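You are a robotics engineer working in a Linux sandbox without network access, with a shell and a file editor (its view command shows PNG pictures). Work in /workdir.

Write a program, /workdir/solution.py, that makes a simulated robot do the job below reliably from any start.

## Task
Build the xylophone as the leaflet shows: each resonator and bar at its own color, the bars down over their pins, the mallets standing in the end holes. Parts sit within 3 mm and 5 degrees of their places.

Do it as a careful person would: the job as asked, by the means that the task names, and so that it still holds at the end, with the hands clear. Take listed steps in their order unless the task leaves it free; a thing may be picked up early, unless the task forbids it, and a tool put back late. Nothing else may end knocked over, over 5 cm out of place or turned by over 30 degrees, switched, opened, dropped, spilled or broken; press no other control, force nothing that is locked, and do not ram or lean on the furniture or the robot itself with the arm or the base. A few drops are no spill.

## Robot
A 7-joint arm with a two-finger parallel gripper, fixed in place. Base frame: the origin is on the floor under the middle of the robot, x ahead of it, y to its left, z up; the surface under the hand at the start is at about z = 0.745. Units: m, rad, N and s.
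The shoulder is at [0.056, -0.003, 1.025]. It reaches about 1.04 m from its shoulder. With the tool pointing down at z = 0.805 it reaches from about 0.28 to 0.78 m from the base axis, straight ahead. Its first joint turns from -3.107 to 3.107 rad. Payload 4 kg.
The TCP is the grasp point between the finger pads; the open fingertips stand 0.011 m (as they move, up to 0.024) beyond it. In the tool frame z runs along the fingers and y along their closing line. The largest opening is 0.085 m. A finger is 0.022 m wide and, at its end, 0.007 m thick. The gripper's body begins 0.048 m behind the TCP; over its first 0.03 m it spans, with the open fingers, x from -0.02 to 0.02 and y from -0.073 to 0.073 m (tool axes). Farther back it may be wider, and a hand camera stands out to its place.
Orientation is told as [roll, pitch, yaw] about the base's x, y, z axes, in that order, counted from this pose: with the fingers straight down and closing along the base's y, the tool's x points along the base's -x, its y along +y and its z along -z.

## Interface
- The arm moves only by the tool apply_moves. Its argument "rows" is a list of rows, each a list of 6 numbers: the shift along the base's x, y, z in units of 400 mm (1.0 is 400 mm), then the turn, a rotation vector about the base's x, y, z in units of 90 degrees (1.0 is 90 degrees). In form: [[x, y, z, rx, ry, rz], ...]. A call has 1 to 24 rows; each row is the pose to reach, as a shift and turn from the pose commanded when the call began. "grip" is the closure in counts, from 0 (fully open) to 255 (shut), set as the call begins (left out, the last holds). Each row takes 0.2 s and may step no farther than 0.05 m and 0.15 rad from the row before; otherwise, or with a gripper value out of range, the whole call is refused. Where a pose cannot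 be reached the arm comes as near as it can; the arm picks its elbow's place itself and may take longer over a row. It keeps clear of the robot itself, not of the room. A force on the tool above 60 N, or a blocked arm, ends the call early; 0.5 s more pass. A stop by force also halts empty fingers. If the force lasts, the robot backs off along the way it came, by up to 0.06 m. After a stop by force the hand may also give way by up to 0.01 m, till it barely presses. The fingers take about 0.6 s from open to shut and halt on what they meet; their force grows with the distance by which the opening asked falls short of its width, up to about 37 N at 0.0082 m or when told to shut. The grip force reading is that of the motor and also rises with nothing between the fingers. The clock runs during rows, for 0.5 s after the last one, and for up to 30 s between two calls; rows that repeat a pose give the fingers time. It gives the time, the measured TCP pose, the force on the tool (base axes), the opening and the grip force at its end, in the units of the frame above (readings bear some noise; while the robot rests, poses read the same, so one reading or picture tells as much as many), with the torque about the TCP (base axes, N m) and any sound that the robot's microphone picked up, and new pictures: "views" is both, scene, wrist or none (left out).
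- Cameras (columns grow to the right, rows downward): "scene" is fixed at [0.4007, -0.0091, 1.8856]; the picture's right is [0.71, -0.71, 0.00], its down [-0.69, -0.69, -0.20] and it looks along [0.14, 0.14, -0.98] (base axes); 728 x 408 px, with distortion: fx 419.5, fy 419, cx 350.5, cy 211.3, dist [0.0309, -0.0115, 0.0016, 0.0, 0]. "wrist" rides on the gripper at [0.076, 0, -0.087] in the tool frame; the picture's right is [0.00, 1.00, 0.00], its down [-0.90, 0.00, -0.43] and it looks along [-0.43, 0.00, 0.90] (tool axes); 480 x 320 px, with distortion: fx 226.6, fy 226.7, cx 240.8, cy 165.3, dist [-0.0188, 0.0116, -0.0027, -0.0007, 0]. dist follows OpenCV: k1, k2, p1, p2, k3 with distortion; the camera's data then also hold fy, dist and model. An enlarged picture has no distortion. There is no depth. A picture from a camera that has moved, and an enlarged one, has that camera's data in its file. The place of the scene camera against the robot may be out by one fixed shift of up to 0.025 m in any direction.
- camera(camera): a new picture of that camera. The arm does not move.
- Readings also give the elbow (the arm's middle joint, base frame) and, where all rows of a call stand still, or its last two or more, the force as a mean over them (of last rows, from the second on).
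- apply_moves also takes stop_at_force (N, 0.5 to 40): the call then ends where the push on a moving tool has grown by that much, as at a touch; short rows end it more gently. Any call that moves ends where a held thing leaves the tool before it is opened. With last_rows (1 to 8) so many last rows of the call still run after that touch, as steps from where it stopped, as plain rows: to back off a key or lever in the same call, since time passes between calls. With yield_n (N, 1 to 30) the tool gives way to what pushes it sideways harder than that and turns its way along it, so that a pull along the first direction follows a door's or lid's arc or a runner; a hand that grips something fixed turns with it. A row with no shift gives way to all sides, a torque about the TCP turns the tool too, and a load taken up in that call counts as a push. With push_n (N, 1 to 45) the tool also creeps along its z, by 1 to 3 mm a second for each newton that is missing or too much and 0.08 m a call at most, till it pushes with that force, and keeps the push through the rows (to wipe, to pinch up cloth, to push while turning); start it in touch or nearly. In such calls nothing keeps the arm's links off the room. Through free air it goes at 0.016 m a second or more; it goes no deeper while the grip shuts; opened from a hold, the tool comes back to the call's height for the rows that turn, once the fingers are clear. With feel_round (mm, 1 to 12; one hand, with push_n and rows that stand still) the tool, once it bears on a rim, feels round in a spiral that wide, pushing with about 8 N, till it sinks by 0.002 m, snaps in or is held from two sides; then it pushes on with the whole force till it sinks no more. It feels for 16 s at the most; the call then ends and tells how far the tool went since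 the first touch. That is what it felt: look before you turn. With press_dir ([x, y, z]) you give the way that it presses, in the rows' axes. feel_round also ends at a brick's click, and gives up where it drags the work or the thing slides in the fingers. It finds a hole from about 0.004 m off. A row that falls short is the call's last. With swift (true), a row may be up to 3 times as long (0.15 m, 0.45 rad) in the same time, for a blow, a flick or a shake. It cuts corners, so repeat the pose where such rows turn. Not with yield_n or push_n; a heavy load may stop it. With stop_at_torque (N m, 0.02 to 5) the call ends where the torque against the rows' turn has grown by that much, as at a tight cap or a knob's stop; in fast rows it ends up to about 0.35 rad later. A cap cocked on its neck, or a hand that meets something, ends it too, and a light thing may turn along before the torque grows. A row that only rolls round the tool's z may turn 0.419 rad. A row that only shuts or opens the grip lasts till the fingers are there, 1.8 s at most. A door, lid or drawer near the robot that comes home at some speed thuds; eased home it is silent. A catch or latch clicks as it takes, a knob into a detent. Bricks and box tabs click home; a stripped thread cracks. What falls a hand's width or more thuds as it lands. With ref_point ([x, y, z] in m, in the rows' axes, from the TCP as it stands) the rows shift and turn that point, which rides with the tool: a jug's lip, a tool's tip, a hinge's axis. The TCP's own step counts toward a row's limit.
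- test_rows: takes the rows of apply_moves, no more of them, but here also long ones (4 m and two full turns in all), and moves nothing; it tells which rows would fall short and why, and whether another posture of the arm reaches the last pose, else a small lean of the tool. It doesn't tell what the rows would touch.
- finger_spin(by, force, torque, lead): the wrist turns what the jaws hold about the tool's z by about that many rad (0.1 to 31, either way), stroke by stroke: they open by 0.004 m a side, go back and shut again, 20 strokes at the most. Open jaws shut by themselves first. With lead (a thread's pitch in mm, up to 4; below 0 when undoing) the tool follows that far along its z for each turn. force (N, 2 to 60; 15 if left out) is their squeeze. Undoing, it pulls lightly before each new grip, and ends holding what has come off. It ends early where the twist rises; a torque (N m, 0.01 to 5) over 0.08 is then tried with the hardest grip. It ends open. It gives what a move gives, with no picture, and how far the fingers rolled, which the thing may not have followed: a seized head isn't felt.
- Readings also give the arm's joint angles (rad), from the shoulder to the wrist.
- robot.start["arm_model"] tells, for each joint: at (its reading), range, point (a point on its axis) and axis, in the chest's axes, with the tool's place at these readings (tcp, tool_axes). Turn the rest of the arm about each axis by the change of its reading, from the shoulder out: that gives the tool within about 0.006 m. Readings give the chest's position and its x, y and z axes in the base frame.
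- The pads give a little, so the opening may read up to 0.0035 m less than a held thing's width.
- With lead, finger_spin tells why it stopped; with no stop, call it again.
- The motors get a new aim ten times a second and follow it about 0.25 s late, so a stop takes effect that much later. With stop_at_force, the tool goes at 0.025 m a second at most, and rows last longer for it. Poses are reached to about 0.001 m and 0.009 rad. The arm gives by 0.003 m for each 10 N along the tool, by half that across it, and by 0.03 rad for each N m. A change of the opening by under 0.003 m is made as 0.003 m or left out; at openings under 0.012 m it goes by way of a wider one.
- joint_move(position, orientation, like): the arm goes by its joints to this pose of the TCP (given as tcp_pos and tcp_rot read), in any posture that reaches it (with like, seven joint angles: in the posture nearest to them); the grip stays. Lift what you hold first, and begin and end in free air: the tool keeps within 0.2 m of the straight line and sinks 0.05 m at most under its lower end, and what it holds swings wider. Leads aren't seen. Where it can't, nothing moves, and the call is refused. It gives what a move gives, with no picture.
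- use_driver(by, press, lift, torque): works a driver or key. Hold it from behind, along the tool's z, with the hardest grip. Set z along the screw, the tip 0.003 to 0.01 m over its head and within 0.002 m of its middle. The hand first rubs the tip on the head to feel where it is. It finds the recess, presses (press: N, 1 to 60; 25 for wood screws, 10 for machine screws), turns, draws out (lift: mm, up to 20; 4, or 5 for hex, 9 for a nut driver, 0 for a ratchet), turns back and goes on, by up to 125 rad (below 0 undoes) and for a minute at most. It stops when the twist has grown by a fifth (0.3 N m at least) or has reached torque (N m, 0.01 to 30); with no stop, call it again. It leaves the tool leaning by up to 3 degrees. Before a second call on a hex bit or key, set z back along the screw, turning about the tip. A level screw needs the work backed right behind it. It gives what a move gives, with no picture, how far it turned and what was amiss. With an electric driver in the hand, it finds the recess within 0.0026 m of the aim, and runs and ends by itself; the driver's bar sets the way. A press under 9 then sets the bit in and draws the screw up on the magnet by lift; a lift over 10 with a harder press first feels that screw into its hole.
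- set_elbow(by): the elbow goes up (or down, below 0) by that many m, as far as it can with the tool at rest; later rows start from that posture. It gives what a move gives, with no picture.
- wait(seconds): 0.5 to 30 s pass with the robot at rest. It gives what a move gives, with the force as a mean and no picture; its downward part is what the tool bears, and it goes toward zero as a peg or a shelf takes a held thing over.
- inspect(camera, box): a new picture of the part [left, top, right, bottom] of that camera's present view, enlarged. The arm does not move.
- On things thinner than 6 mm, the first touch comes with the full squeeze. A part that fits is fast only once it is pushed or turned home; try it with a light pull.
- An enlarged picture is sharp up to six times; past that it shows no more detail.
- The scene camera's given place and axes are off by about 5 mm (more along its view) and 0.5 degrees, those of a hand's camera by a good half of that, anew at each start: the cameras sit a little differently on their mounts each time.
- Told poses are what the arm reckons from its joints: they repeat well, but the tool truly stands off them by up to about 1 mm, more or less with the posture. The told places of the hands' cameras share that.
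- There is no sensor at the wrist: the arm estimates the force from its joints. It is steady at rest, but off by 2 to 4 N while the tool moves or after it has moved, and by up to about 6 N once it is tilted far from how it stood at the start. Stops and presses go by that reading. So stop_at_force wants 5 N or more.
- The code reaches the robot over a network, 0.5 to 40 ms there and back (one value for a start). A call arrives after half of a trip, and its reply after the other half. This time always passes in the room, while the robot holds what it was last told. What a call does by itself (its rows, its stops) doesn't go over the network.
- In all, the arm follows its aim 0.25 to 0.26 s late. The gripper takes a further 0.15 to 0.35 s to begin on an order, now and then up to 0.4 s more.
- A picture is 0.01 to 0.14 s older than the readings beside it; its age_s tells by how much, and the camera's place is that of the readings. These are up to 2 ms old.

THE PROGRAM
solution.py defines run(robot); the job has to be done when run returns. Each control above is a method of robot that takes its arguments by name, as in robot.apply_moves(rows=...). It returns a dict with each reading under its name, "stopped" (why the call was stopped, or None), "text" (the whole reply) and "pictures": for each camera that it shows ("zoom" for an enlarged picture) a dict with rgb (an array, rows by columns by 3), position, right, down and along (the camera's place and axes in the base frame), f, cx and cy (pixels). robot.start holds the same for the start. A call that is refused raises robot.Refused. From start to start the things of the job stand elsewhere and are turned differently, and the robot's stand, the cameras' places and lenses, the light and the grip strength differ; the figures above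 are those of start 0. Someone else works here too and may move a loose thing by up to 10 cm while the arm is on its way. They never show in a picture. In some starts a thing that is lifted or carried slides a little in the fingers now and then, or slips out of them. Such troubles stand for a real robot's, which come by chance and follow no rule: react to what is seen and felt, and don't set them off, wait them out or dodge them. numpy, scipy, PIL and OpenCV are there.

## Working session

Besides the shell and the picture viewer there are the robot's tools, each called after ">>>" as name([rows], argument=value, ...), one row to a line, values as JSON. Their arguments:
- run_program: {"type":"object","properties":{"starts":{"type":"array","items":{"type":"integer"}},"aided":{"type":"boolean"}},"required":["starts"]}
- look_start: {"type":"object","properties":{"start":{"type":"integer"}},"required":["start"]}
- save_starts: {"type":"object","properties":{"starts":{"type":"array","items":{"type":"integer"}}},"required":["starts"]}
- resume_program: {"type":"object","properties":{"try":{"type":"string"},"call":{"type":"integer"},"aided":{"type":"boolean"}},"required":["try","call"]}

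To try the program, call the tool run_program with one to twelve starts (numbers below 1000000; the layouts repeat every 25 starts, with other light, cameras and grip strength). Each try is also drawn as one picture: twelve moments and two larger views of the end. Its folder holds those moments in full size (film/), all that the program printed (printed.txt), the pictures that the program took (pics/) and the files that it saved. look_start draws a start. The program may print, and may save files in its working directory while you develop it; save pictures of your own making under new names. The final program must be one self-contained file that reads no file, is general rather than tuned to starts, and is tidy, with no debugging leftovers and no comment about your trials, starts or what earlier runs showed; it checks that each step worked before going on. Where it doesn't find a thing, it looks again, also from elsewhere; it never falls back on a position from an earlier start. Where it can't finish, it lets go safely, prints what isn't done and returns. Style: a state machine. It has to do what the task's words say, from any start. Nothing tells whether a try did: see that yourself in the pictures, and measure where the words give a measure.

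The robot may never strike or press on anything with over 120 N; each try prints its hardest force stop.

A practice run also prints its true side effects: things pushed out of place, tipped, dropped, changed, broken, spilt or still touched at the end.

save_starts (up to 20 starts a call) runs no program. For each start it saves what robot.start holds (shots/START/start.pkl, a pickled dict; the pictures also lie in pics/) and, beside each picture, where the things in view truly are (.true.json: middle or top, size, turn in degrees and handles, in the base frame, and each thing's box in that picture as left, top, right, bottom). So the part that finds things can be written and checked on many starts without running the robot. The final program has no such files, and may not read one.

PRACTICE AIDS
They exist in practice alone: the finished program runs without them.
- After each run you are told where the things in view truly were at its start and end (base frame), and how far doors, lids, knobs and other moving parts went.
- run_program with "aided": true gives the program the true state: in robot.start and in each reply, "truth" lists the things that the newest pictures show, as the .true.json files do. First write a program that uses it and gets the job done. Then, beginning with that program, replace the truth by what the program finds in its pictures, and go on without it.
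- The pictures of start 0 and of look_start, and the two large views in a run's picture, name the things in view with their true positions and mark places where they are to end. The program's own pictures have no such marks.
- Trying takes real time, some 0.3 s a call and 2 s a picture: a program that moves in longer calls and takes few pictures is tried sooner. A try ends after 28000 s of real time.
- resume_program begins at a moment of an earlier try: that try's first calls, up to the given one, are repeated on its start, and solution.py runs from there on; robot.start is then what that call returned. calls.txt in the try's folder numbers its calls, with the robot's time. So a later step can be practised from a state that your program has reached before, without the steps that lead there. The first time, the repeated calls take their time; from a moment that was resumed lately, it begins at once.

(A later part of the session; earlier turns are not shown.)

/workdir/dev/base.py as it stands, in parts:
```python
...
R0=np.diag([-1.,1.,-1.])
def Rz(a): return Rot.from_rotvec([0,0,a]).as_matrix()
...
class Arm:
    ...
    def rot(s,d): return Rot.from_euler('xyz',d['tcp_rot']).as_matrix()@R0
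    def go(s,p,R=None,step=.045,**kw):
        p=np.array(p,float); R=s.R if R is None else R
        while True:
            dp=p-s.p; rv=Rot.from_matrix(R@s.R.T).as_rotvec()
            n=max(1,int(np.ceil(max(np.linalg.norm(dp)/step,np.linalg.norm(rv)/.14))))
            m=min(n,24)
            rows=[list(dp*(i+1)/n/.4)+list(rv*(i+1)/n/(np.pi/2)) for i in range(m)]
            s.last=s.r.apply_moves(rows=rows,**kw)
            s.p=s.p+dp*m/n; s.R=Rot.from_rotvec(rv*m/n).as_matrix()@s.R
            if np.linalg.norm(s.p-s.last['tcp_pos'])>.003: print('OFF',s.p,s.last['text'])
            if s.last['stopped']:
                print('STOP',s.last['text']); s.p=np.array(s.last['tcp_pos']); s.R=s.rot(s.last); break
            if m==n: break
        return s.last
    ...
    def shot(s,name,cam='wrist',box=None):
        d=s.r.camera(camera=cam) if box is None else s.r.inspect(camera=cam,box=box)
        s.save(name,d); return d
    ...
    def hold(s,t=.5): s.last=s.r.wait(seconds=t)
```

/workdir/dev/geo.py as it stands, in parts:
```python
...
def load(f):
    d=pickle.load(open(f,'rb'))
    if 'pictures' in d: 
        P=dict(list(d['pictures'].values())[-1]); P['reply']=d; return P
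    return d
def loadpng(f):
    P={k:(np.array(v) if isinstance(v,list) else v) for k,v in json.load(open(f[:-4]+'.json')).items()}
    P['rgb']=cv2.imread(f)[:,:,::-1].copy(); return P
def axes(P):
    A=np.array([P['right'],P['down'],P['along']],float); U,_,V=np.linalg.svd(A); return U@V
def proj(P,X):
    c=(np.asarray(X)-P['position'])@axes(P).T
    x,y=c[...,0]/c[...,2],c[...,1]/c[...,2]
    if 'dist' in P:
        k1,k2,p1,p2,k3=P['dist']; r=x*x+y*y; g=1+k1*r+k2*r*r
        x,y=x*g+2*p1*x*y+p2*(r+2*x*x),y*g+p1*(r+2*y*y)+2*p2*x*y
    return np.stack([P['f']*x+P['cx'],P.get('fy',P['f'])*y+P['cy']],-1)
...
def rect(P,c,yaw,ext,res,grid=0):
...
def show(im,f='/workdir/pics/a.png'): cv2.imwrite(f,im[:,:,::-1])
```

View /workdir/pics/a.png

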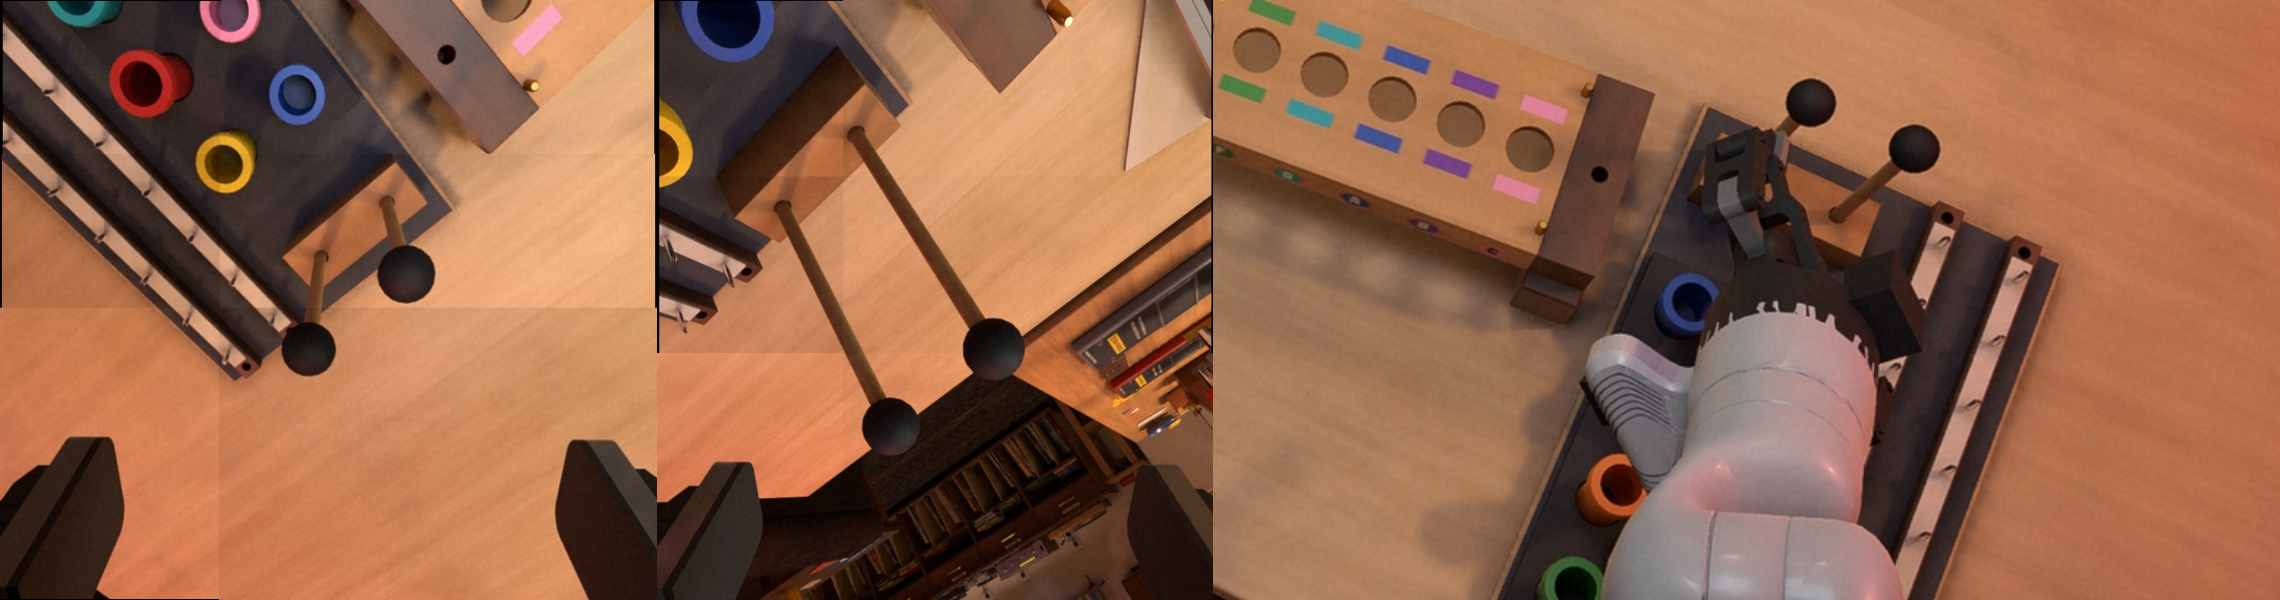

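```bash
cd /workdir/dev; python3 -c "
from geo import *
np.set_printoptions(precision=4,suppress=True)
D='../runs/006_start5/'
F=load(D+'c1_m.pkl')
im=rect(F,[.564,-.003,.830],np.radians(-85),(.21,.08),.00025,.01)
T=load('../runs/005_start5/tray2.pkl')
im2=rect(T,[.505+.003,-.395,.768],0,(.21,.04),.00025,.01)
show(np.vstack([im,im2]))
"
```

```text
(no output)
```

View /workdir/pics/a.png

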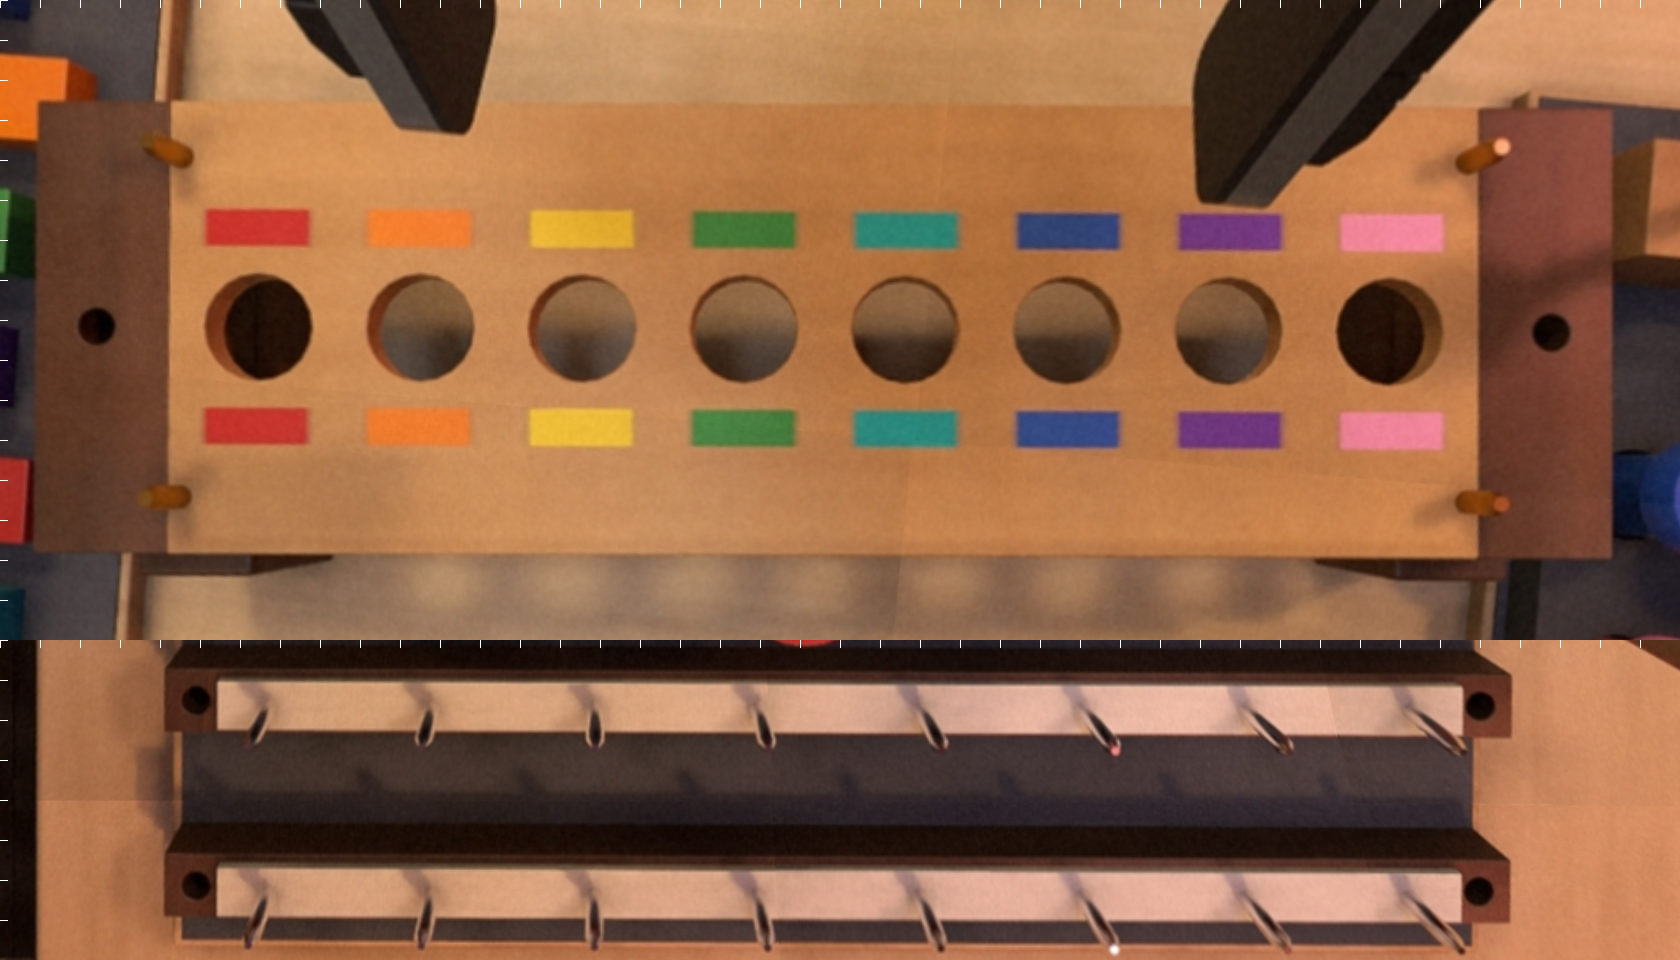

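```bash
cd /workdir/dev; cat > cal0.py <<'EOF'
from geo import *
from scipy.optimize import least_squares
from scipy.spatial.transform import Rotation as Rot
from scipy.ndimage import gaussian_filter1d
import glob
np.set_printoptions(precision=3,suppress=True,linewidth=150)
def marks(hw=.013,v0=.020,v1=.029):
    P=[];T=[];K=[]
    for i in range(8):
        u=(i-3.5)*.04
        for s in (-1,1):
            for a in np.linspace(-.009,.009,5):
                P+=[[u+a,s*v0,0],[u+a,s*v1,0]];T+=[[s,0,0],[-s,0,0]];K+=[0,1]
            for b in (-.0015,.0015):
                P+=[[u-hw,s*(v0+v1)/2+b,0],[u+hw,s*(v0+v1)/2+b,0]];T+=[[0,-1,0],[0,1,0]];K+=[2,2]
    return np.array(P),np.array(T,float),np.array(K)
def edges(V,X,T,reach):
    uv=proj(V,X);t=proj(V,X+T*1e-4)-uv;t/=np.linalg.norm(t,axis=1)[:,None];n=np.stack([-t[:,1],t[:,0]],1)
    s=np.arange(-reach-3,reach+3.01,.5)
    prof=0
    for a in (-1.5,0,1.5):
        q=(uv[:,None]+n[:,None]*s[None,:,None]+t[:,None]*a).astype(np.float32)
        prof=prof+cv2.remap(V['lab'],q[...,0],q[...,1],cv2.INTER_LINEAR)/3
    g=np.linalg.norm(gaussian_filter1d(prof,1.6,axis=1,order=1),axis=2)
    k=g[:,6:-6].argmax(1)+6;i=np.arange(len(k))
    d=s[k]+.5*np.clip(.5*(g[i,k-1]-g[i,k+1])/(g[i,k-1]-2*g[i,k]+g[i,k+1]-1e-9),-1,1)
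    H,W=V['rgb'].shape[:2]
    ok=(uv[:,0]>8)&(uv[:,0]<W-8)&(uv[:,1]>8)&(uv[:,1]<H-8)&(g[i,k]>1)
    return uv+n*d[:,None],n,ok
def pose(p,X): return Rot.from_rotvec([p[3],p[4],0]).apply(Rot.from_rotvec([0,0,p[5]]).apply(X))+p[:3]
P,T,K=marks()
D='../runs/006_start5/'
obs=[]
for f in sorted(glob.glob(D+'pics/*zoom.png'))[:60]:
    V=loadpng(f);V['lab']=cv2.cvtColor(V['rgb'].astype(np.float32)/255,cv2.COLOR_RGB2Lab)
    p=np.array([.564,-.003,.83,0,0,np.radians(-85)])
    for reach,free in ((10*V['f']/450,[0,1,5]),(5*V['f']/450,[0,1,2,5]),(3,range(6)),(2,range(6))):
        free=list(free)
        q,n,ok=edges(V,pose(p,P),pose(p,T)-p[:3],reach)
        if ok.sum()<60: break
        def r(x):
            pp=p.copy();pp[free]=x
            return ((proj(V,pose(pp,P[ok]))-q[ok])*n[ok]).sum(1)
        o=least_squares(r,p[free],loss='cauchy',f_scale=.5);p[free]=o.x
    else:
        good=np.abs(o.fun)<.8
        print(f[-12:],V['f'],ok.sum(),good.sum(),'rms %.2f'%o.fun[good].std(),p[:3]*1e3,np.degrees(p[3:]))
        if good.sum()>60: obs.append((V,np.where(ok)[0][good],q[ok][good],n[ok][good]))
def corr(V,c):
    A=axes(V);W=dict(V);W['position']=V['position']+c[:3]@A
    B=Rot.from_rotvec(c[3:6]).as_matrix().T@A
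    W['right'],W['down'],W['along']=B; W['f']=V['f']*(1+c[6]); W['cx']=V['cx']+c[7];W['cy']=V['cy']+c[8]
    return W
for extra in (0,1):
    def r(x):
        P,_,_=marks(*x[15:18])
        c=x[6:15].copy()
        if not extra: c[6:]=0
        return np.concatenate([((proj(corr(V,c),pose(x[:6],P[i]))-q)*n).sum(1)*450/V['f'] for V,i,q,n in obs])
    o=least_squares(r,np.r_[p,np.zeros(9),.013,.02,.029],loss='soft_l1',f_scale=.5,x_scale='jac')
    print(o.fun.std(),o.x[:3]*1e3,np.degrees(o.x[3:6]),o.x[6:9]*1e3,np.degrees(o.x[9:12]),o.x[12:15],o.x[15:]*1e3)
pickle.dump(o.x,open('/tmp/cal5.pkl','wb'))
EOF
python3 cal0.py
```

```text
002_zoom.png 225.2 224 216 rms 0.24 [560.357   0.675 831.801] [  0.196   0.039 -85.224]
004_zoom.png 450.2 172 162 rms 0.26 [560.417   0.72  831.992] [  0.173   0.044 -85.233]
005_zoom.png 450.7 60 55 rms 0.19 [559.257   1.154 835.604] [  1.208  -1.185 -84.922]
006_zoom.png 449.1 78 69 rms 0.15 [560.327   0.589 832.389] [  0.148   0.338 -85.22 ]
007_zoom.png 448.8 105 103 rms 0.29 [560.403   0.654 832.315] [  0.275   0.24  -85.201]
008_zoom.png 447.7 72 65 rms 0.18 [560.522   0.641 831.972] [  0.292   0.083 -85.147]
010_zoom.png 225.2 224 220 rms 0.27 [560.598   0.312 832.418] [  0.102   0.079 -85.243]
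012_zoom.png 450.2 170 160 rms 0.28 [561.078   0.58  832.762] [  0.089  -0.215 -85.25 ]
013_zoom.png 450.7 60 55 rms 0.21 [560.852   0.868 837.178] [  1.464  -1.27  -85.214]
015_zoom.png 449.1 74 69 rms 0.24 [560.946   0.617 835.003] [ -0.786   0.39  -85.278]
016_zoom.png 448.8 101 93 rms 0.25 [561.109   0.725 832.871] [  0.023   0.273 -85.275]
017_zoom.png 447.7 67 60 rms 0.15 [561.205   0.551 831.132] [  0.515  -3.036 -85.2  ]
019_zoom.png 225.2 224 223 rms 0.25 [559.98    1.004 831.273] [  0.195   0.261 -85.171]
021_zoom.png 450.2 172 164 rms 0.26 [560.07    0.98  831.403] [  0.235   0.197 -85.17 ]
022_zoom.png 450.7 60 57 rms 0.21 [558.329   1.538 833.938] [  0.985  -0.688 -84.661]
023_zoom.png 449.1 93 84 rms 0.19 [559.845   0.874 831.611] [  0.246   0.336 -85.146]
024_zoom.png 448.8 115 114 rms 0.29 [559.631   1.068 831.925] [  0.416   0.341 -85.021]
025_zoom.png 447.7 83 82 rms 0.30 [559.245   1.085 832.324] [ -0.061   0.561 -85.434]
027_zoom.png 225.2 219 205 rms 0.22 [560.656  -0.313 832.799] [  0.127   0.101 -85.13 ]
030_zoom.png 450.2 179 168 rms 0.24 [560.479  -0.625 833.588] [  0.144   0.499 -85.101]
032_zoom.png 449.1 107 106 rms 0.26 [560.273  -0.649 834.003] [ -0.148   0.454 -85.23 ]
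033_zoom.png 448.8 104 92 rms 0.25 [560.964  -0.181 832.614] [  0.032   0.112 -85.198]
034_zoom.png 447.7 69 67 rms 0.24 [560.865  -0.217 832.749] [  0.2    -0.013 -85.059]
036_zoom.png 225.2 224 208 rms 0.20 [560.962   1.461 831.565] [  0.244   0.006 -85.356]
038_zoom.png 450.2 187 175 rms 0.23 [560.625   1.114 831.485] [  0.264   0.111 -85.209]
039_zoom.png 450.7 80 79 rms 0.24 [560.386   1.433 831.973] [  0.371   0.214 -85.218]
041_zoom.png 448.8 68 68 rms 0.26 [560.879   1.09  831.021] [  0.131  -0.024 -85.307]
042_zoom.png 447.7 101 88 rms 0.19 [560.839   1.11  831.014] [  0.189   0.067 -85.234]
044_zoom.png 225.2 216 198 rms 0.24 [560.338  -1.777 831.482] [ -0.014  -0.266 -85.243]
047_zoom.png 450.2 165 153 rms 0.25 [560.149  -2.296 832.972] [ -0.043   0.301 -85.28 ]
048_zoom.png 450.7 111 103 rms 0.25 [560.323  -1.975 832.035] [ -0.076  -0.234 -85.296]
051_zoom.png 447.7 108 103 rms 0.27 [560.043  -2.034 832.997] [ -0.263   0.162 -85.364]
053_zoom.png 225.2 214 200 rms 0.22 [560.404  -2.393 831.573] [ -0.074  -0.31  -85.318]
055_zoom.png 450.2 162 149 rms 0.24 [560.371  -2.198 832.156] [  0.013  -0.16  -85.318]
056_zoom.png 450.7 112 103 rms 0.27 [560.434  -2.252 831.719] [ -0.216  -0.254 -85.384]
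059_zoom.png 447.7 104 92 rms 0.18 [560.175  -2.109 832.517] [ -0.261  -0.119 -85.397]
062_zoom.png 225.2 218 212 rms 0.24 [564.543   1.771 833.669] [  0.313   0.11  -85.274]
064_zoom.png 450.2 128 120 rms 0.18 [564.57    1.6   833.333] [  0.127   0.1   -85.275]
066_zoom.png 449.1 104 92 rms 0.18 [564.606   1.639 833.415] [  0.099   0.129 -85.265]
068_zoom.png 447.7 132 132 rms 0.24 [564.693   1.504 833.123] [  0.349  -0.025 -85.226]
070_zoom.png 225.2 208 192 rms 0.21 [566.072  -0.746 832.102] [  0.093   0.21  -85.179]
072_zoom.png 450.2 156 146 rms 0.23 [565.883  -0.215 833.241] [  0.016  -0.393 -85.189]
073_zoom.png 450.7 72 62 rms 0.16 [566.11   -0.723 833.232] [ -0.245   0.166 -85.12 ]
074_zoom.png 449.1 100 90 rms 0.19 [565.956  -0.793 832.669] [  0.21   -0.061 -85.206]
076_zoom.png 447.7 105 102 rms 0.24 [565.974  -0.633 832.883] [  0.223  -0.022 -85.219]
079_zoom.png 225.2 224 218 rms 0.24 [562.143   1.669 831.914] [  0.247  -0.011 -85.301]
081_zoom.png 450.2 177 171 rms 0.26 [562.218   1.577 832.688] [  0.058   0.074 -85.342]
083_zoom.png 449.1 124 123 rms 0.27 [562.317   1.66  832.492] [  0.097  -0.054 -85.321]
084_zoom.png 448.8 82 81 rms 0.29 [562.032   1.733 833.112] [  0.607   0.039 -85.094]
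085_zoom.png 447.7 120 116 rms 0.25 [562.542   1.52  832.092] [  0.086  -0.07  -85.335]
0.47640560028085904 [563.208  -0.973 830.557] [ -0.047   0.11  -84.416] [-2.256  0.776  2.919] [-0.234  0.147 -0.826] [656.574 276.253 330.803] [12.682 19.939 29.082]
0.45945123184754016 [563.207  -0.974 830.649] [ -0.062   0.106 -84.433] [-2.125  0.892  3.957] [-0.162  0.1   -0.814] [-0.005 -0.114 -0.335] [12.675 19.939 29.081]
```

```bash
cd /workdir; cat dev/base.py > solution.py; cat >> solution.py <<'EOF'
from scipy.optimize import least_squares
def fk(m,q,chest):
    R=np.eye(3);t=np.zeros(3)
    for a,p,d in zip(m['axis'],m['point'],np.array(q)-m['at']):
        Q=Rot.from_rotvec(np.array(a)*d).as_matrix();p=np.array(p)
        t=t+R@(p-Q@p);R=R@Q
    return R@m['tcp']+t+chest,R@np.array(m['tool_axes']).T
def short(d): return '%s %s %s el%s %s'%(d['tcp_pos'],d['tcp_rot'],d['joint angles'],d['elbow'],[l for l in d['text'].split('\n') if 'reach' in l or 'stop' in l])
def run(robot):
    a=Arm(robot); m=robot.start['arm_model']; ch=np.array(robot.start['chest position'])
    print(fk(m,[0,.5,0,1.5,0,1.14,0],ch)); print(fk(m,[0,.5,0,1.5,0,-1.14,0],ch))
    def mv(p,R,**kw):
        a.p=np.array(a.last['tcp_pos']);a.R=a.rot(a.last); return a.go(p,R,**kw)
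    mv([a.p[0],a.p[1],1.15],R0)
    a.last=robot.joint_move(position=[.48,0,1.1],orientation=[0,0,3.14],like=[0,.3,0,1.4,0,1.4,0]); print(a.last['text'])
    Y=Rz(np.pi)@R0
    for p,R in [([.56,0,.95],Y),([.45,-.3,.95],Y),([.45,-.3,.9],Rz(np.pi/2)@R0),([.56,0,.95],Rz(np.pi/2)@R0),([.56,0,.95],Y),([.5,.33,.9],Rz(-np.pi/2)@R0),([.72,.4,.85],Rz(-np.pi/2)@R0),([.745,.44,.82],Rz(-np.pi/2)@R0),([.56,0,.95],Y),([.33,.2,.85],Y),([.33,0,.85],Y),([.4,0,.85],Y)]:
        print(short(mv(p,R)))
    d=robot.test_rows(rows=[[.4/.4,0,.1/.4,0,0,0],[.5/.4,0,.1/.4,0,0,0]]); print(d)
    d=robot.test_rows(rows=[[0,0,0,0,0,1.9]]); print(d)
    for tgt in ([.41,.02,.85],[.42,.0,.85],[.42,.0,.83]):
        for i in range(4): 
            d=mv(tgt,Y); print('fine',np.round((np.array(d['tcp_pos'])-tgt)*1e3,1),np.round(Rot.from_matrix(a.rot(d)@Y.T).as_rotvec()*1e3,1))
    for g in (0,100,130,160,180,210,230,255):
        d=mv([.42,0,.79],Y,grip=g); a.hold()
        gap=a.last['finger_gap']
        d=mv([.42,0,.745],Y,step=.003,stop_at_force=5); print(g,gap,d['finger_gap'],d['tcp_pos'],d['contact_force'],d['stopped'],d['time_s'])
        if g==0: print(d)
        mv([.42,0,.79],Y)
        a.shot(f'g{g}',box=[120,160,360,320])
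    P=robot.camera(camera='scene')['pictures']['scene']
    for k,yaw in enumerate([np.pi/2,np.pi,-np.pi/2]):
        mv([.42,0,.85],Rz(yaw)@R0,grip=[0,150,150][k])
        p=np.array(a.last['tcp_pos']); 
        q=(p+[0,0,.14]-P['position']); u=P['cx']+P['f']*(q@P['right'])/(q@P['along']); v=P['cy']+P['f']*(q@P['down'])/(q@P['along'])
        a.shot(f'hand{k}','scene',box=[u-160,v-90,u+160,v+90])
EOF
sed -i "s/print('STOP',s.last\['text'\]); //; s/^.*print('OFF'.*$//" solution.py
```

```text
(no output)
```

>>> run_program(starts=[5])

```text
start 5: the program ran to its end; ended at 95 s after 75 calls; force stops 0; side effects: none; picture: runs/007_start5/film.png
truly, at the start (base frame, m): xylophone frame middle [0.564, -0.003, 0.793], turned -85.0 degrees; red resonator middle [0.486, -0.313, 0.795], turned -90.0 degrees; red xylophone bar middle [0.495, 0.332, 0.761], turned 1.0 degrees; orange resonator middle [0.428, -0.257, 0.791], turned -90.0 degrees; orange xylophone bar middle [0.621, 0.326, 0.761], turned 1.0 degrees; yellow resonator middle [0.544, -0.313, 0.787], turned -90.0 degrees; yellow xylophone bar middle [0.36, 0.337, 0.761], turned -175.0 degrees; green resonator middle [0.37, -0.257, 0.785], turned -90.0 degrees; green xylophone bar middle [0.579, 0.333, 0.761], turned 1.0 degrees; teal resonator middle [0.428, -0.313, 0.781], turned -90.0 degrees; teal xylophone bar middle [0.453, 0.323, 0.761], turned 1.0 degrees; blue resonator middle [0.544, -0.257, 0.778], turned -90.0 degrees; blue xylophone bar middle [0.663, 0.335, 0.761], turned 1.0 degrees; purple resonator middle [0.37, -0.313, 0.776], turned -90.0 degrees; purple xylophone bar middle [0.537, 0.325, 0.761], turned 1.0 degrees; pink resonator middle [0.486, -0.257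, 0.774], turned -90.0 degrees
truly, at the end (base frame, m): xylophone frame middle [0.564, -0.003, 0.793], turned -85.0 degrees; red resonator middle [0.486, -0.313, 0.795], turned -90.0 degrees; red xylophone bar middle [0.495, 0.332, 0.761], turned 1.0 degrees; orange resonator middle [0.428, -0.257, 0.791], turned -90.0 degrees; orange xylophone bar middle [0.621, 0.326, 0.761], turned 1.0 degrees; yellow resonator middle [0.544, -0.313, 0.787], turned -90.0 degrees; yellow xylophone bar middle [0.36, 0.337, 0.761], turned -175.0 degrees; green resonator middle [0.37, -0.257, 0.785], turned -90.0 degrees; green xylophone bar middle [0.579, 0.333, 0.761], turned 1.0 degrees; teal resonator middle [0.428, -0.313, 0.781], turned -90.0 degrees; teal xylophone bar middle [0.453, 0.323, 0.761], turned 1.0 degrees; blue resonator middle [0.544, -0.257, 0.778], turned -90.0 degrees; blue xylophone bar middle [0.663, 0.335, 0.761], turned 1.0 degrees; purple resonator middle [0.37, -0.313, 0.776], turned -90.0 degrees; purple xylophone bar middle [0.537, 0.325, 0.761], turned 1.0 degrees; pink resonator middle [0.486, -0.257, 0.774], turned -90.0 degrees
4, -0.024]\nelbow: [0.3129, -0.011, 1.3612]\njoints allow a turn about the tool's z of: [4.189, -4.189]\nchest position: [-0.0, -0.0001, 1.0248]\nchest axes: [[1.0, 0.0, 0.0], [0.0, 1.0, 0.0], [0.0, 0.0, 1.0]]\nstopped in row 14: the force on the tool changed by as much as was asked; the commanded pose now lies on the row's line, as far along as the tool got", 'time_s': 48.4, 'tcp_pos': [0.4206, -0.0002, 0.7554], 'tcp_rot': [-0.003, 0.002, 3.137], 'contact_force': [1.2, 0.4, 4.3], 'ft_torque': [-0.03, 0.2, -0.21], 'finger_gap': 0.0852, 'grip_force': 0.3, 'joint angles': [-0.021, 0.648, -0.019, 2.149, 0.026, 0.344, -0.024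], 'elbow': [0.3129, -0.011, 1.3612], "joints allow a turn about the tool's z of": [4.189, -4.189], 'chest position': [-0.0, -0.0001, 1.0248], 'chest axes': [[1.0, 0.0, 0.0], [0.0, 1.0, 0.0], [0.0, 0.0, 1.0]], 'stopped in row 14': "the force on the tool changed by as much as was asked; the commanded pose now lies on the row's line, as far along as the tool got", 'pictures': {}}
100 0.0524 0.0524 [0.4204, -0.0003, 0.7654] [1.3, -0.5, 3.1] stopped in row 10: the force on the tool changed by as much as was asked; the commanded pose now lies on the row's line, as far along as the tool got 53.9
130 0.0412 0.0412 [0.42, -0.0003, 0.767] [0.4, -0.2, 3.7] stopped in row 10: the force on the tool changed by as much as was asked; the commanded pose now lies on the row's line, as far along as the tool got 59.2
160 0.0312 0.0312 [0.4198, -0.0001, 0.768] [1.1, 0.5, 3.4] stopped in row 9: the force on the tool changed by as much as was asked; the commanded pose now lies on the row's line, as far along as the tool got 64.5
180 0.0252 0.0252 [0.4208, -0.0003, 0.7687] [0.4, -1.0, 2.3] stopped in row 9: the force on the tool changed by as much as was asked; the commanded pose now lies on the row's line, as far along as the tool got 69.7
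210 0.0152 0.0152 [0.4202, -0.0003, 0.769] [0.4, -0.6, 3.4] stopped in row 9: the force on the tool changed by as much as was asked; the commanded pose now lies on the row's line, as far along as the tool got 75.0
230 0.0088 0.0088 [0.4199, 0.0004, 0.769] [1.1, 1.0, 2.8] stopped in row 9: the force on the tool changed by as much as was asked; the commanded pose now lies on the row's line, as far along as the tool got 80.2
255 0.0 0.0 [0.4196, -0.0002, 0.7687] [1.0, 0.1, 3.4] stopped in row 9: the force on the tool changed by as much as was asked; the commanded pose now lies on the row's line, as far along as the tool got 85.4
```

```bash
cd /workdir/runs/007_start5; cut -c1-900 printed.txt | grep -v "^0 0.08" | head -60; python3 -c "
import cv2,numpy as np,glob
f=sorted(glob.glob('pics/*zoom.png'))
a=np.hstack([cv2.imread(x) for x in f[-3:]]); b=np.hstack([cv2.imread(f[i]) for i in (0,2,4,6)])
b=cv2.resize(b,(a.shape[1],int(320*a.shape[1]/b.shape[1])))
cv2.imwrite('/workdir/pics/a.png',(255*(np.vstack([a,b])/255)**.7).astype(np.uint8))"
```

```text
(array([0.54803953, 0.00120698, 0.95367805]), array([[ 1.00000227e+00, -7.39675612e-06,  1.49110195e-03],
       [-7.29067689e-06, -1.00000338e+00, -7.80995009e-05],
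       [ 1.49136755e-03,  7.78288217e-05, -9.99998895e-01]]))
(array([7.82214024e-01, 1.22464244e-03, 1.46505267e+00]), array([[-6.52353723e-01,  2.20714700e-05,  7.57916730e-01],
       [-5.79727090e-05, -1.00000338e+00, -2.10281515e-05],
       [ 7.57919116e-01, -5.74790878e-05,  6.52351324e-01]]))
time_s: 9.3
tcp_pos: [0.4801, -0.0, 1.0999]
tcp_rot: [0.002, -0.001, 3.138]
contact_force: [-1.2, 0.3, 3.4]
ft_torque: [-0.16, 0.07, -0.16]
finger_gap: 0.0852
grip_force: 0.0
joint angles: [-0.026, 0.258, -0.033, 1.382, 0.01, 1.501, -0.01]
elbow: [0.1669, -0.008, 1.4319]
chest position: [-0.0, -0.0001, 1.0248]
chest axes: [[1.0, 0.0, 0.0], [0.0, 1.0, 0.0], [0.0, 0.0, 1.0]]
[0.5601, 0.0005, 0.9503] [-0.003, -0.003, -3.137] [-0.003, 0.532, 0.0, 1.456, -0.003, 1.157, 0.01] el[0.274, -0.006, 1.3871] []
[0.4493, -0.3007, 0.9499] [0.0, 0.005, -3.141] [-0.618, 0.508, 0.07, 1.499, -0.042, 1.131, 0.698] el[0.2239, -0.1229, 1.3919] []
[0.4504, -0.2994, 0.8992] [-0.002, -0.001, 1.562] [-0.372, 0.593, 0.452, 1.585, -0.29, 1.03, -0.674] el[0.279, -0.0919, 1.372] []
[0.5602, -0.0001, 0.9505] [0.003, 0.0, 1.576] [0.262, 0.55, 0.428, 1.468, -0.236, 1.178, -1.365] el[0.2761, 0.052, 1.382] []
[0.5603, -0.0002, 0.9498] [0.0, 0.002, -3.14] [0.023, 0.529, 0.042, 1.463, -0.023, 1.148, 0.024] el[0.273, -0.0002, 1.3882] []
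[0.4993, 0.3301, 0.9002] [0.002, -0.008, -1.569] [0.45, 0.728, -0.361, 1.326, 0.271, 1.141, 0.73] el[0.3129, 0.1161, 1.3408] []
[0.6724, 0.3842, 0.8606] [0.005, 0.007, -1.576] [0.553, 1.361, -0.295, 0.038, 0.29, 1.735, 1.002] el[0.413, 0.211, 1.1141] ['out of reach, approached as far as the arm can: row 5 (row 5: joint 4 at its end (1 is at the shoulder); short by 0.012 m and 0.0 rad)']
[0.6738, 0.3847, 0.8587] [0.007, 0.009, -1.576] [0.555, 1.372, -0.295, 0.021, 0.29, 1.74, 1.005] el[0.4129, 0.2121, 1.1099] ['out of reach, approached as far as the arm can: row 1 (row 1: joint 4 at its end (1 is at the shoulder); short by 0.032 m and 0.0 rad)']
[0.5589, 0.0005, 0.9505] [0.0, 0.004, -3.138] [-0.012, 0.525, -0.017, 1.468, 0.009, 1.145, -0.002] el[0.2712, -0.0081, 1.389] []
[0.3304, 0.2001, 0.8494] [0.002, -0.005, 3.138] [0.565, 0.384, -0.084, 2.142, 0.051, 0.623, -0.688] el[0.196, 0.0799, 1.415] []
[0.3304, -0.0003, 0.8504] [-0.004, 0.0, -3.138] [-0.044, 0.267, -0.042, 2.342, 0.016, 0.532, -0.007] el[0.1711, -0.0099, 1.431] []
[0.4006, 0.0001, 0.8499] [-0.001, -0.004, -3.138] [-0.03, 0.386, -0.033, 2.133, 0.019, 0.627, -0.012] el[0.2183, -0.0101, 1.415] []
{'stopped': None, 'text': 'would fall short: row 1, 2 (row 1: joint 4 at its end (1 is at the shoulder); short by 0.04 m and 0.0 rad; no clear posture reaches the last pose from here)', 'would fall short': 'row 1, 2 (row 1: joint 4 at its end (1 is at the shoulder); short by 0.04 m and 0.0 rad; no clear posture reaches the last pose from here)', 'pictures': {}}
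{'stopped': None, 'text': 'every row is in reach', 'every row is in reach': '', 'pictures': {}}
fine [-0.2  0.3  0.4] [-9.  -2.  -5.6]
fine [-0.5  0.1  0.2] [ 4.  -5.   1.6]
fine [-0.5 -0.1 -1. ] [-0.   4.   3.6]
fine [0.8 0.1 0.2] [ 3.  -7.  -5.6]
fine [-0.5 -0.3  0.4] [-0.   2.   3.6]
fine [ 0.3 -0.1 -0.6] [ 0.   2.  -5.6]
fine [0.  0.2 0.5] [-2.   2.   3.6]
fine [0.  0.2 0.4] [-0.   2.   3.6]
fine [-0.5 -0.1 -0.4] [ 0.   2.  -5.6]
fine [ 0.5  0.1 -0.4] [ 3.  -5.   3.6]
fine [-0.2 -0.1  0.1] [ 0.   2.  -5.6]
fine [-0.1 -0.1  0.1] [-0.   2.   3.6]
{'stopped': "stopped in row 14: the force on the tool changed by as much as was asked; the commanded pose now lies on the row's line, as far along as the tool got", 'text': "time_s: 48.4\ntcp_pos: [0.4206, -0.0002, 0.7554]\ntcp_rot: [-0.003, 0.002, 3.137]\ncontact_force: [1.2, 0.4, 4.3]\nft_torque: [-0.03, 0.2, -0.21]\nfinger_gap: 0.0852\ngrip_force: 0.3\njoint angles: [-0.021, 0.648, -0.019, 2.149, 0.026, 0.344, -0.024]\nelbow: [0.3129, -0.011, 1.3612]\njoints allow a turn about the tool's z of: [4.189, -4.189]\nchest position: [-0.0, -0.0001, 1.0248]\nchest axes: [[1.0, 0.0, 0.0], [0.0, 1.0, 0.0], [0.0, 0.0, 1.0]]\nstopped in row 14: the force on the tool changed by as much as was asked; the commanded pose now lies on the row's line, as far along as the tool got", 'time_s': 48.4, 'tcp_pos': [0.4206, -0.0002, 0.7554], 'tcp_rot': [-0.003, 0.002, 3.137], 'contact_force': [1.2, 0.4, 4.3], 
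100 0.0524 0.0524 [0.4204, -0.0003, 0.7654] [1.3, -0.5, 3.1] stopped in row 10: the force on the tool changed by as much as was asked; the commanded pose now lies on the row's line, as far along as the tool got 53.9
130 0.0412 0.0412 [0.42, -0.0003, 0.767] [0.4, -0.2, 3.7] stopped in row 10: the force on the tool changed by as much as was asked; the commanded pose now lies on the row's line, as far along as the tool got 59.2
160 0.0312 0.0312 [0.4198, -0.0001, 0.768] [1.1, 0.5, 3.4] stopped in row 9: the force on the tool changed by as much as was asked; the commanded pose now lies on the row's line, as far along as the tool got 64.5
180 0.0252 0.0252 [0.4208, -0.0003, 0.7687] [0.4, -1.0, 2.3] stopped in row 9: the force on the tool changed by as much as was asked; the commanded pose now lies on the row's line, as far along as the tool got 69.7
210 0.0152 0.0152 [0.4202, -0.0003, 0.769] [0.4, -0.6, 3.4] stopped in row 9: the force on the tool changed by as much as was asked; the commanded pose now lies on the row's line, as far along as the tool got 75.0
230 0.0088 0.0088 [0.4199, 0.0004, 0.769] [1.1, 1.0, 2.8] stopped in row 9: the force on the tool changed by as much as was asked; the commanded pose now lies on the row's line, as far along as the tool got 80.2
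255 0.0 0.0 [0.4196, -0.0002, 0.7687] [1.0, 0.1, 3.4] stopped in row 9: the force on the tool changed by as much as was asked; the commanded pose now lies on the row's line, as far along as the tool got 85.4
```

View /workdir/pics/a.png

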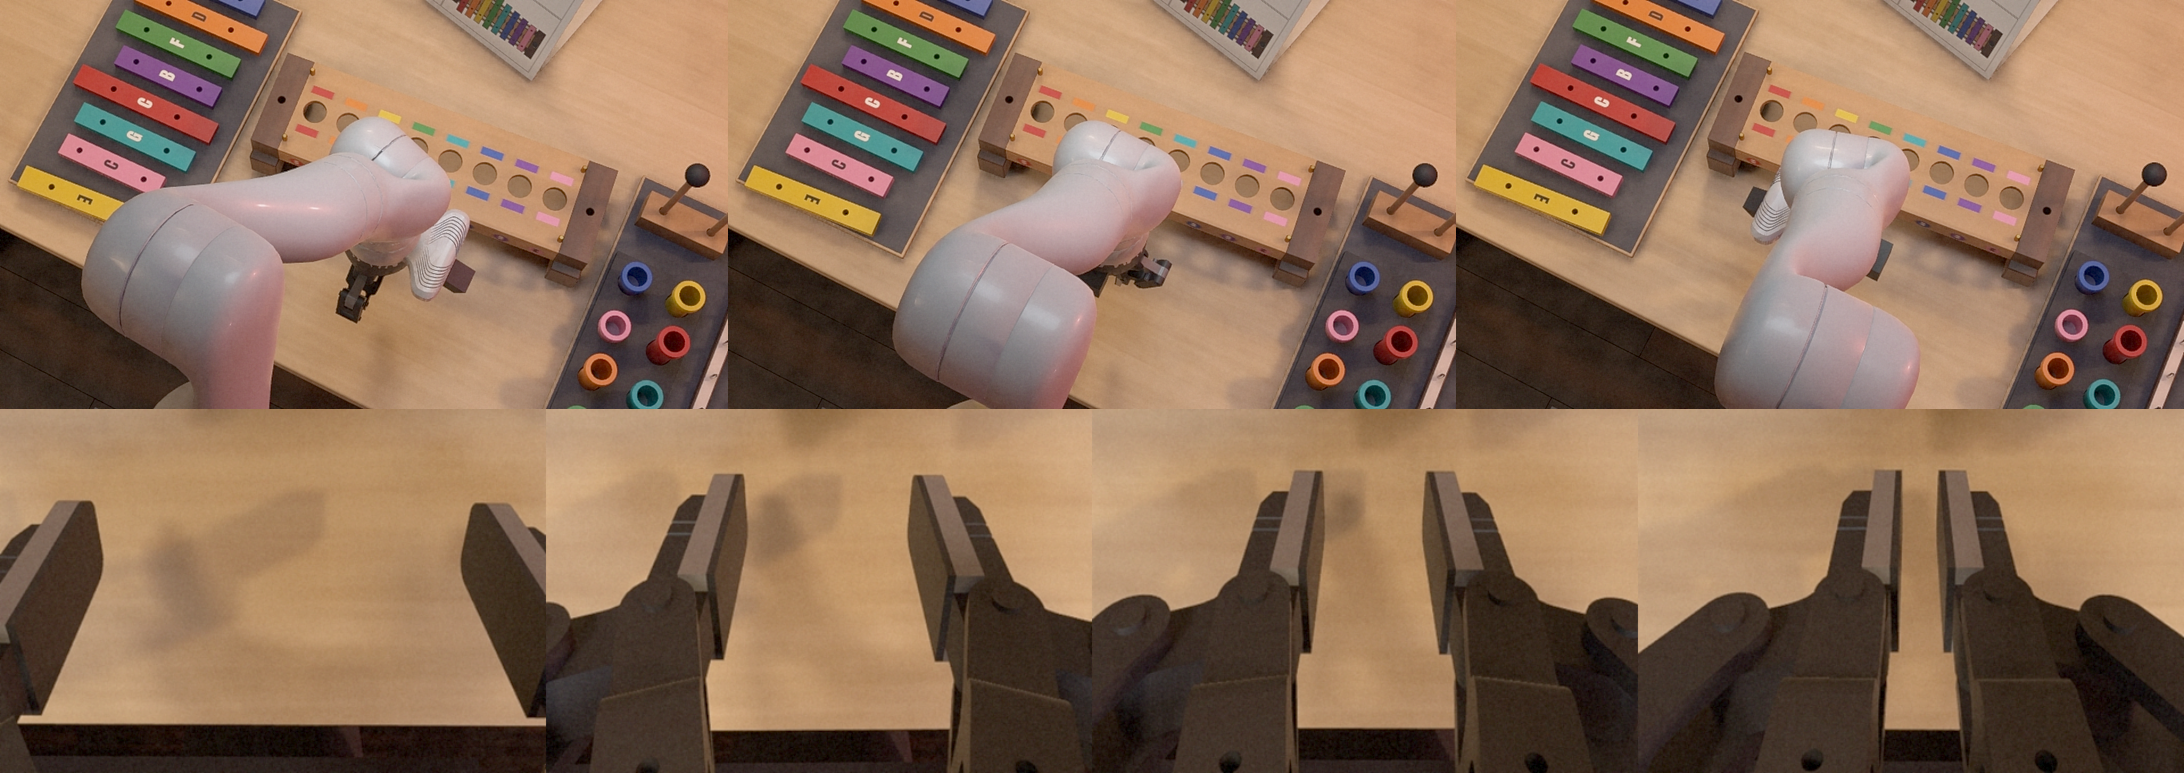

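```bash
cd /workdir; cat dev/base.py > solution.py; cat >> solution.py <<'EOF'
def run(robot):
    a=Arm(robot); m=robot.start['arm_model']; ch=np.array(robot.start['chest position'])
    a.go([a.p[0],a.p[1],1.15],R0)
    a.last=robot.joint_move(position=[.48,0,1.1],orientation=[0,0,3.14],like=[0,.3,0,1.4,0,1.4,0])
    Y=Rz(np.pi)@R0
    a.p=np.array([.48,0,1.1]);a.R=Y
    a.go([.56,0.1,.92],Y)
    def rep(tag,d): print(tag,np.round((np.array(d['tcp_pos'])-a.p)*1e3,1),np.round(Rot.from_matrix(a.rot(d)@a.R.T).as_rotvec()*1e3,1),d['joint angles'])
    rep('0',a.last)
    for i in range(3): rep('wait',robot.wait(seconds=.5))
    for ax in range(3):
        for s in [.0005]*4+[-.0005]*3+[.002,-.002]:
            p=a.p.copy();p[ax]+=s; rep(f'{ax} {s}',a.go(p))
    for ax in (2,1):
        for s in [.002]*4+[-.002]*4+[.02,-.02]:
            v=np.zeros(3);v[ax]=s; rep(f'r{ax} {s}',a.go(a.p,Rot.from_rotvec(v).as_matrix()@a.R))
    for i in range(10): rep('down',a.go(a.p-[0,0,.003]))
    for i in range(3): rep('still',robot.apply_moves(rows=[[0]*6]*5))
EOF
```

```text
(no output)
```

>>> run_program(starts=[15])

```text
start 15: the program ran to its end; ended at 58 s after 66 calls; force stops 0; side effects: none; picture: runs/008_start15/film.png
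truly, at the start (base frame, m): xylophone frame middle [0.379, -0.434, 0.793], turned -135.0 degrees; red resonator middle [0.087, -0.6, 0.795], turned -135.0 degrees; red xylophone bar middle [0.553, -0.135, 0.761], turned -43.0 degrees; orange resonator middle [0.151, -0.503, 0.781], turned -50.0 degrees; orange xylophone bar middle [0.639, -0.228, 0.761], turned -43.0 degrees; yellow resonator middle [0.128, -0.641, 0.787], turned -135.0 degrees; yellow xylophone bar middle [0.456, -0.054, 0.761], turned -43.0 degrees; green resonator middle [0.045, -0.479, 0.785], turned -135.0 degrees; green xylophone bar middle [0.614, -0.193, 0.761], turned -43.0 degrees; teal resonator middle [0.046, -0.559, 0.781], turned -135.0 degrees; teal xylophone bar middle [0.517, -0.112, 0.761], turned -43.0 degrees; blue resonator middle [0.168, -0.602, 0.778], turned -135.0 degrees; blue xylophone bar middle [0.675, -0.251, 0.761], turned -43.0 degrees; purple resonator middle [0.005, -0.518, 0.776], turned -135.0 degrees; purple xylophone bar middle [0.578, -0.17, 0.761], turned -43.0 degrees; pink resonator middle [0.127, -0.561, 0.774], turned -135.0 degrees
truly, at the end (base frame, m): xylophone frame middle [0.379, -0.434, 0.793], turned -135.0 degrees; red resonator middle [0.087, -0.6, 0.795], turned -135.0 degrees; red xylophone bar middle [0.553, -0.135, 0.761], turned -43.0 degrees; orange resonator middle [0.151, -0.503, 0.781], turned -50.0 degrees; orange xylophone bar middle [0.639, -0.228, 0.761], turned -43.0 degrees; yellow resonator middle [0.128, -0.641, 0.787], turned -135.0 degrees; yellow xylophone bar middle [0.456, -0.054, 0.761], turned -43.0 degrees; green resonator middle [0.045, -0.479, 0.785], turned -135.0 degrees; green xylophone bar middle [0.614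, -0.193, 0.761], turned -43.0 degrees; teal resonator middle [0.046, -0.559, 0.781], turned -135.0 degrees; teal xylophone bar middle [0.517, -0.112, 0.761], turned -43.0 degrees; blue resonator middle [0.168, -0.602, 0.778], turned -135.0 degrees; blue xylophone bar middle [0.675, -0.251, 0.761], turned -43.0 degrees; purple resonator middle [0.005, -0.518, 0.776], turned -135.0 degrees; purple xylophone bar middle [0.578, -0.17, 0.761], turned -43.0 degrees; pink resonator middle [0.127, -0.561, 0.774], turned -135.0 degrees
.002 [-0.1  0.1 -0.1] [-2.   3.  -0.4] [0.188, 0.588, -0.012, 1.464, 0.009, 1.094, -0.201]
r2 -0.002 [-0.1  0.1 -0.1] [-2.   3.   1.6] [0.188, 0.588, -0.012, 1.464, 0.009, 1.094, -0.201]
r2 0.02 [-0.1  0.1 -0.1] [-2.1  4.   0.6] [0.187, 0.588, -0.017, 1.464, 0.012, 1.094, -0.185]
r2 -0.02 [-0.1  0.1 -0.1] [-2.   3.   1.6] [0.188, 0.588, -0.012, 1.464, 0.009, 1.094, -0.201]
r1 0.002 [-0.1  0.1 -0.1] [-2.   1.   3.6] [0.188, 0.588, -0.012, 1.464, 0.009, 1.094, -0.201]
r1 0.002 [-0.1  0.1 -0.1] [-2.  -1.   3.6] [0.188, 0.588, -0.012, 1.464, 0.009, 1.094, -0.201]
r1 0.002 [-0.1  0.  -0.1] [-2.  -3.   1.6] [0.188, 0.588, -0.012, 1.464, 0.009, 1.094, -0.201]
r1 0.002 [-0.1  0.1 -0.1] [-2.  -5.   3.6] [0.188, 0.588, -0.012, 1.464, 0.009, 1.094, -0.201]
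r1 -0.002 [-0.1  0.1 -0.1] [-2.  -3.   3.6] [0.188, 0.588, -0.012, 1.464, 0.009, 1.094, -0.201]
r1 -0.002 [-0.1  0.1 -0.1] [-2.  -1.   3.6] [0.188, 0.588, -0.012, 1.464, 0.009, 1.094, -0.201]
r1 -0.002 [-0.1  0.  -0.1] [-2.   1.   1.6] [0.188, 0.588, -0.012, 1.464, 0.009, 1.094, -0.201]
r1 -0.002 [-0.1  0.1 -0.1] [-2.   3.   3.6] [0.188, 0.588, -0.012, 1.464, 0.009, 1.094, -0.201]
r1 0.02 [ 0.   0.1 -0.1] [-2.   1.   3.6] [0.185, 0.599, -0.014, 1.443, 0.005, 1.121, -0.197]
r1 -0.02 [ 0.  -0.2  0.4] [-2.   3.   3.6] [0.188, 0.586, -0.012, 1.464, 0.009, 1.096, -0.201]
down [-0.1  0.   0.1] [-2.   5.   1.6] [0.188, 0.59, -0.012, 1.468, 0.009, 1.089, -0.201]
down [ 0.1  0.  -0.4] [-2.   5.   1.6] [0.188, 0.595, -0.012, 1.473, 0.009, 1.079, -0.201]
down [ 0.5  0.1 -0.2] [-2.   3.   1.6] [0.188, 0.599, -0.012, 1.477, 0.009, 1.072, -0.201]
down [-0.2  0.1 -0.3] [-2.   5.   1.6] [0.188, 0.6, -0.012, 1.484, 0.009, 1.063, -0.201]
down [ 0.   0.2 -0.2] [-2.   5.   1.6] [0.188, 0.604, -0.012, 1.485, 0.009, 1.056, -0.201]
down [-0.1  0.1 -0.1] [-2.   5.   1.6] [0.188, 0.607, -0.012, 1.491, 0.009, 1.047, -0.201]
down [-0.1  0.  -0.5] [-2.   5.   1.6] [0.188, 0.613, -0.012, 1.496, 0.009, 1.038, -0.201]
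down [ 0.1  0.1 -0.5] [-2.   5.   1.6] [0.188, 0.616, -0.012, 1.499, 0.009, 1.031, -0.201]
down [ 0.   0.3 -0.6] [-2.   5.   1.6] [0.188, 0.621, -0.012, 1.503, 0.009, 1.025, -0.201]
down [0.2 0.  0.4] [-2.   5.   1.6] [0.188, 0.623, -0.012, 1.504, 0.009, 1.018, -0.201]
still [0.3 0.  0.6] [-2.   3.   1.6] [0.188, 0.623, -0.012, 1.504, 0.009, 1.018, -0.201]
still [0.3 0.  0.5] [-2.   3.   1.6] [0.188, 0.623, -0.012, 1.504, 0.009, 1.018, -0.201]
still [0.3 0.  0.5] [-2.   3.   1.6] [0.188, 0.623, -0.012, 1.504, 0.009, 1.018, -0.201]
```

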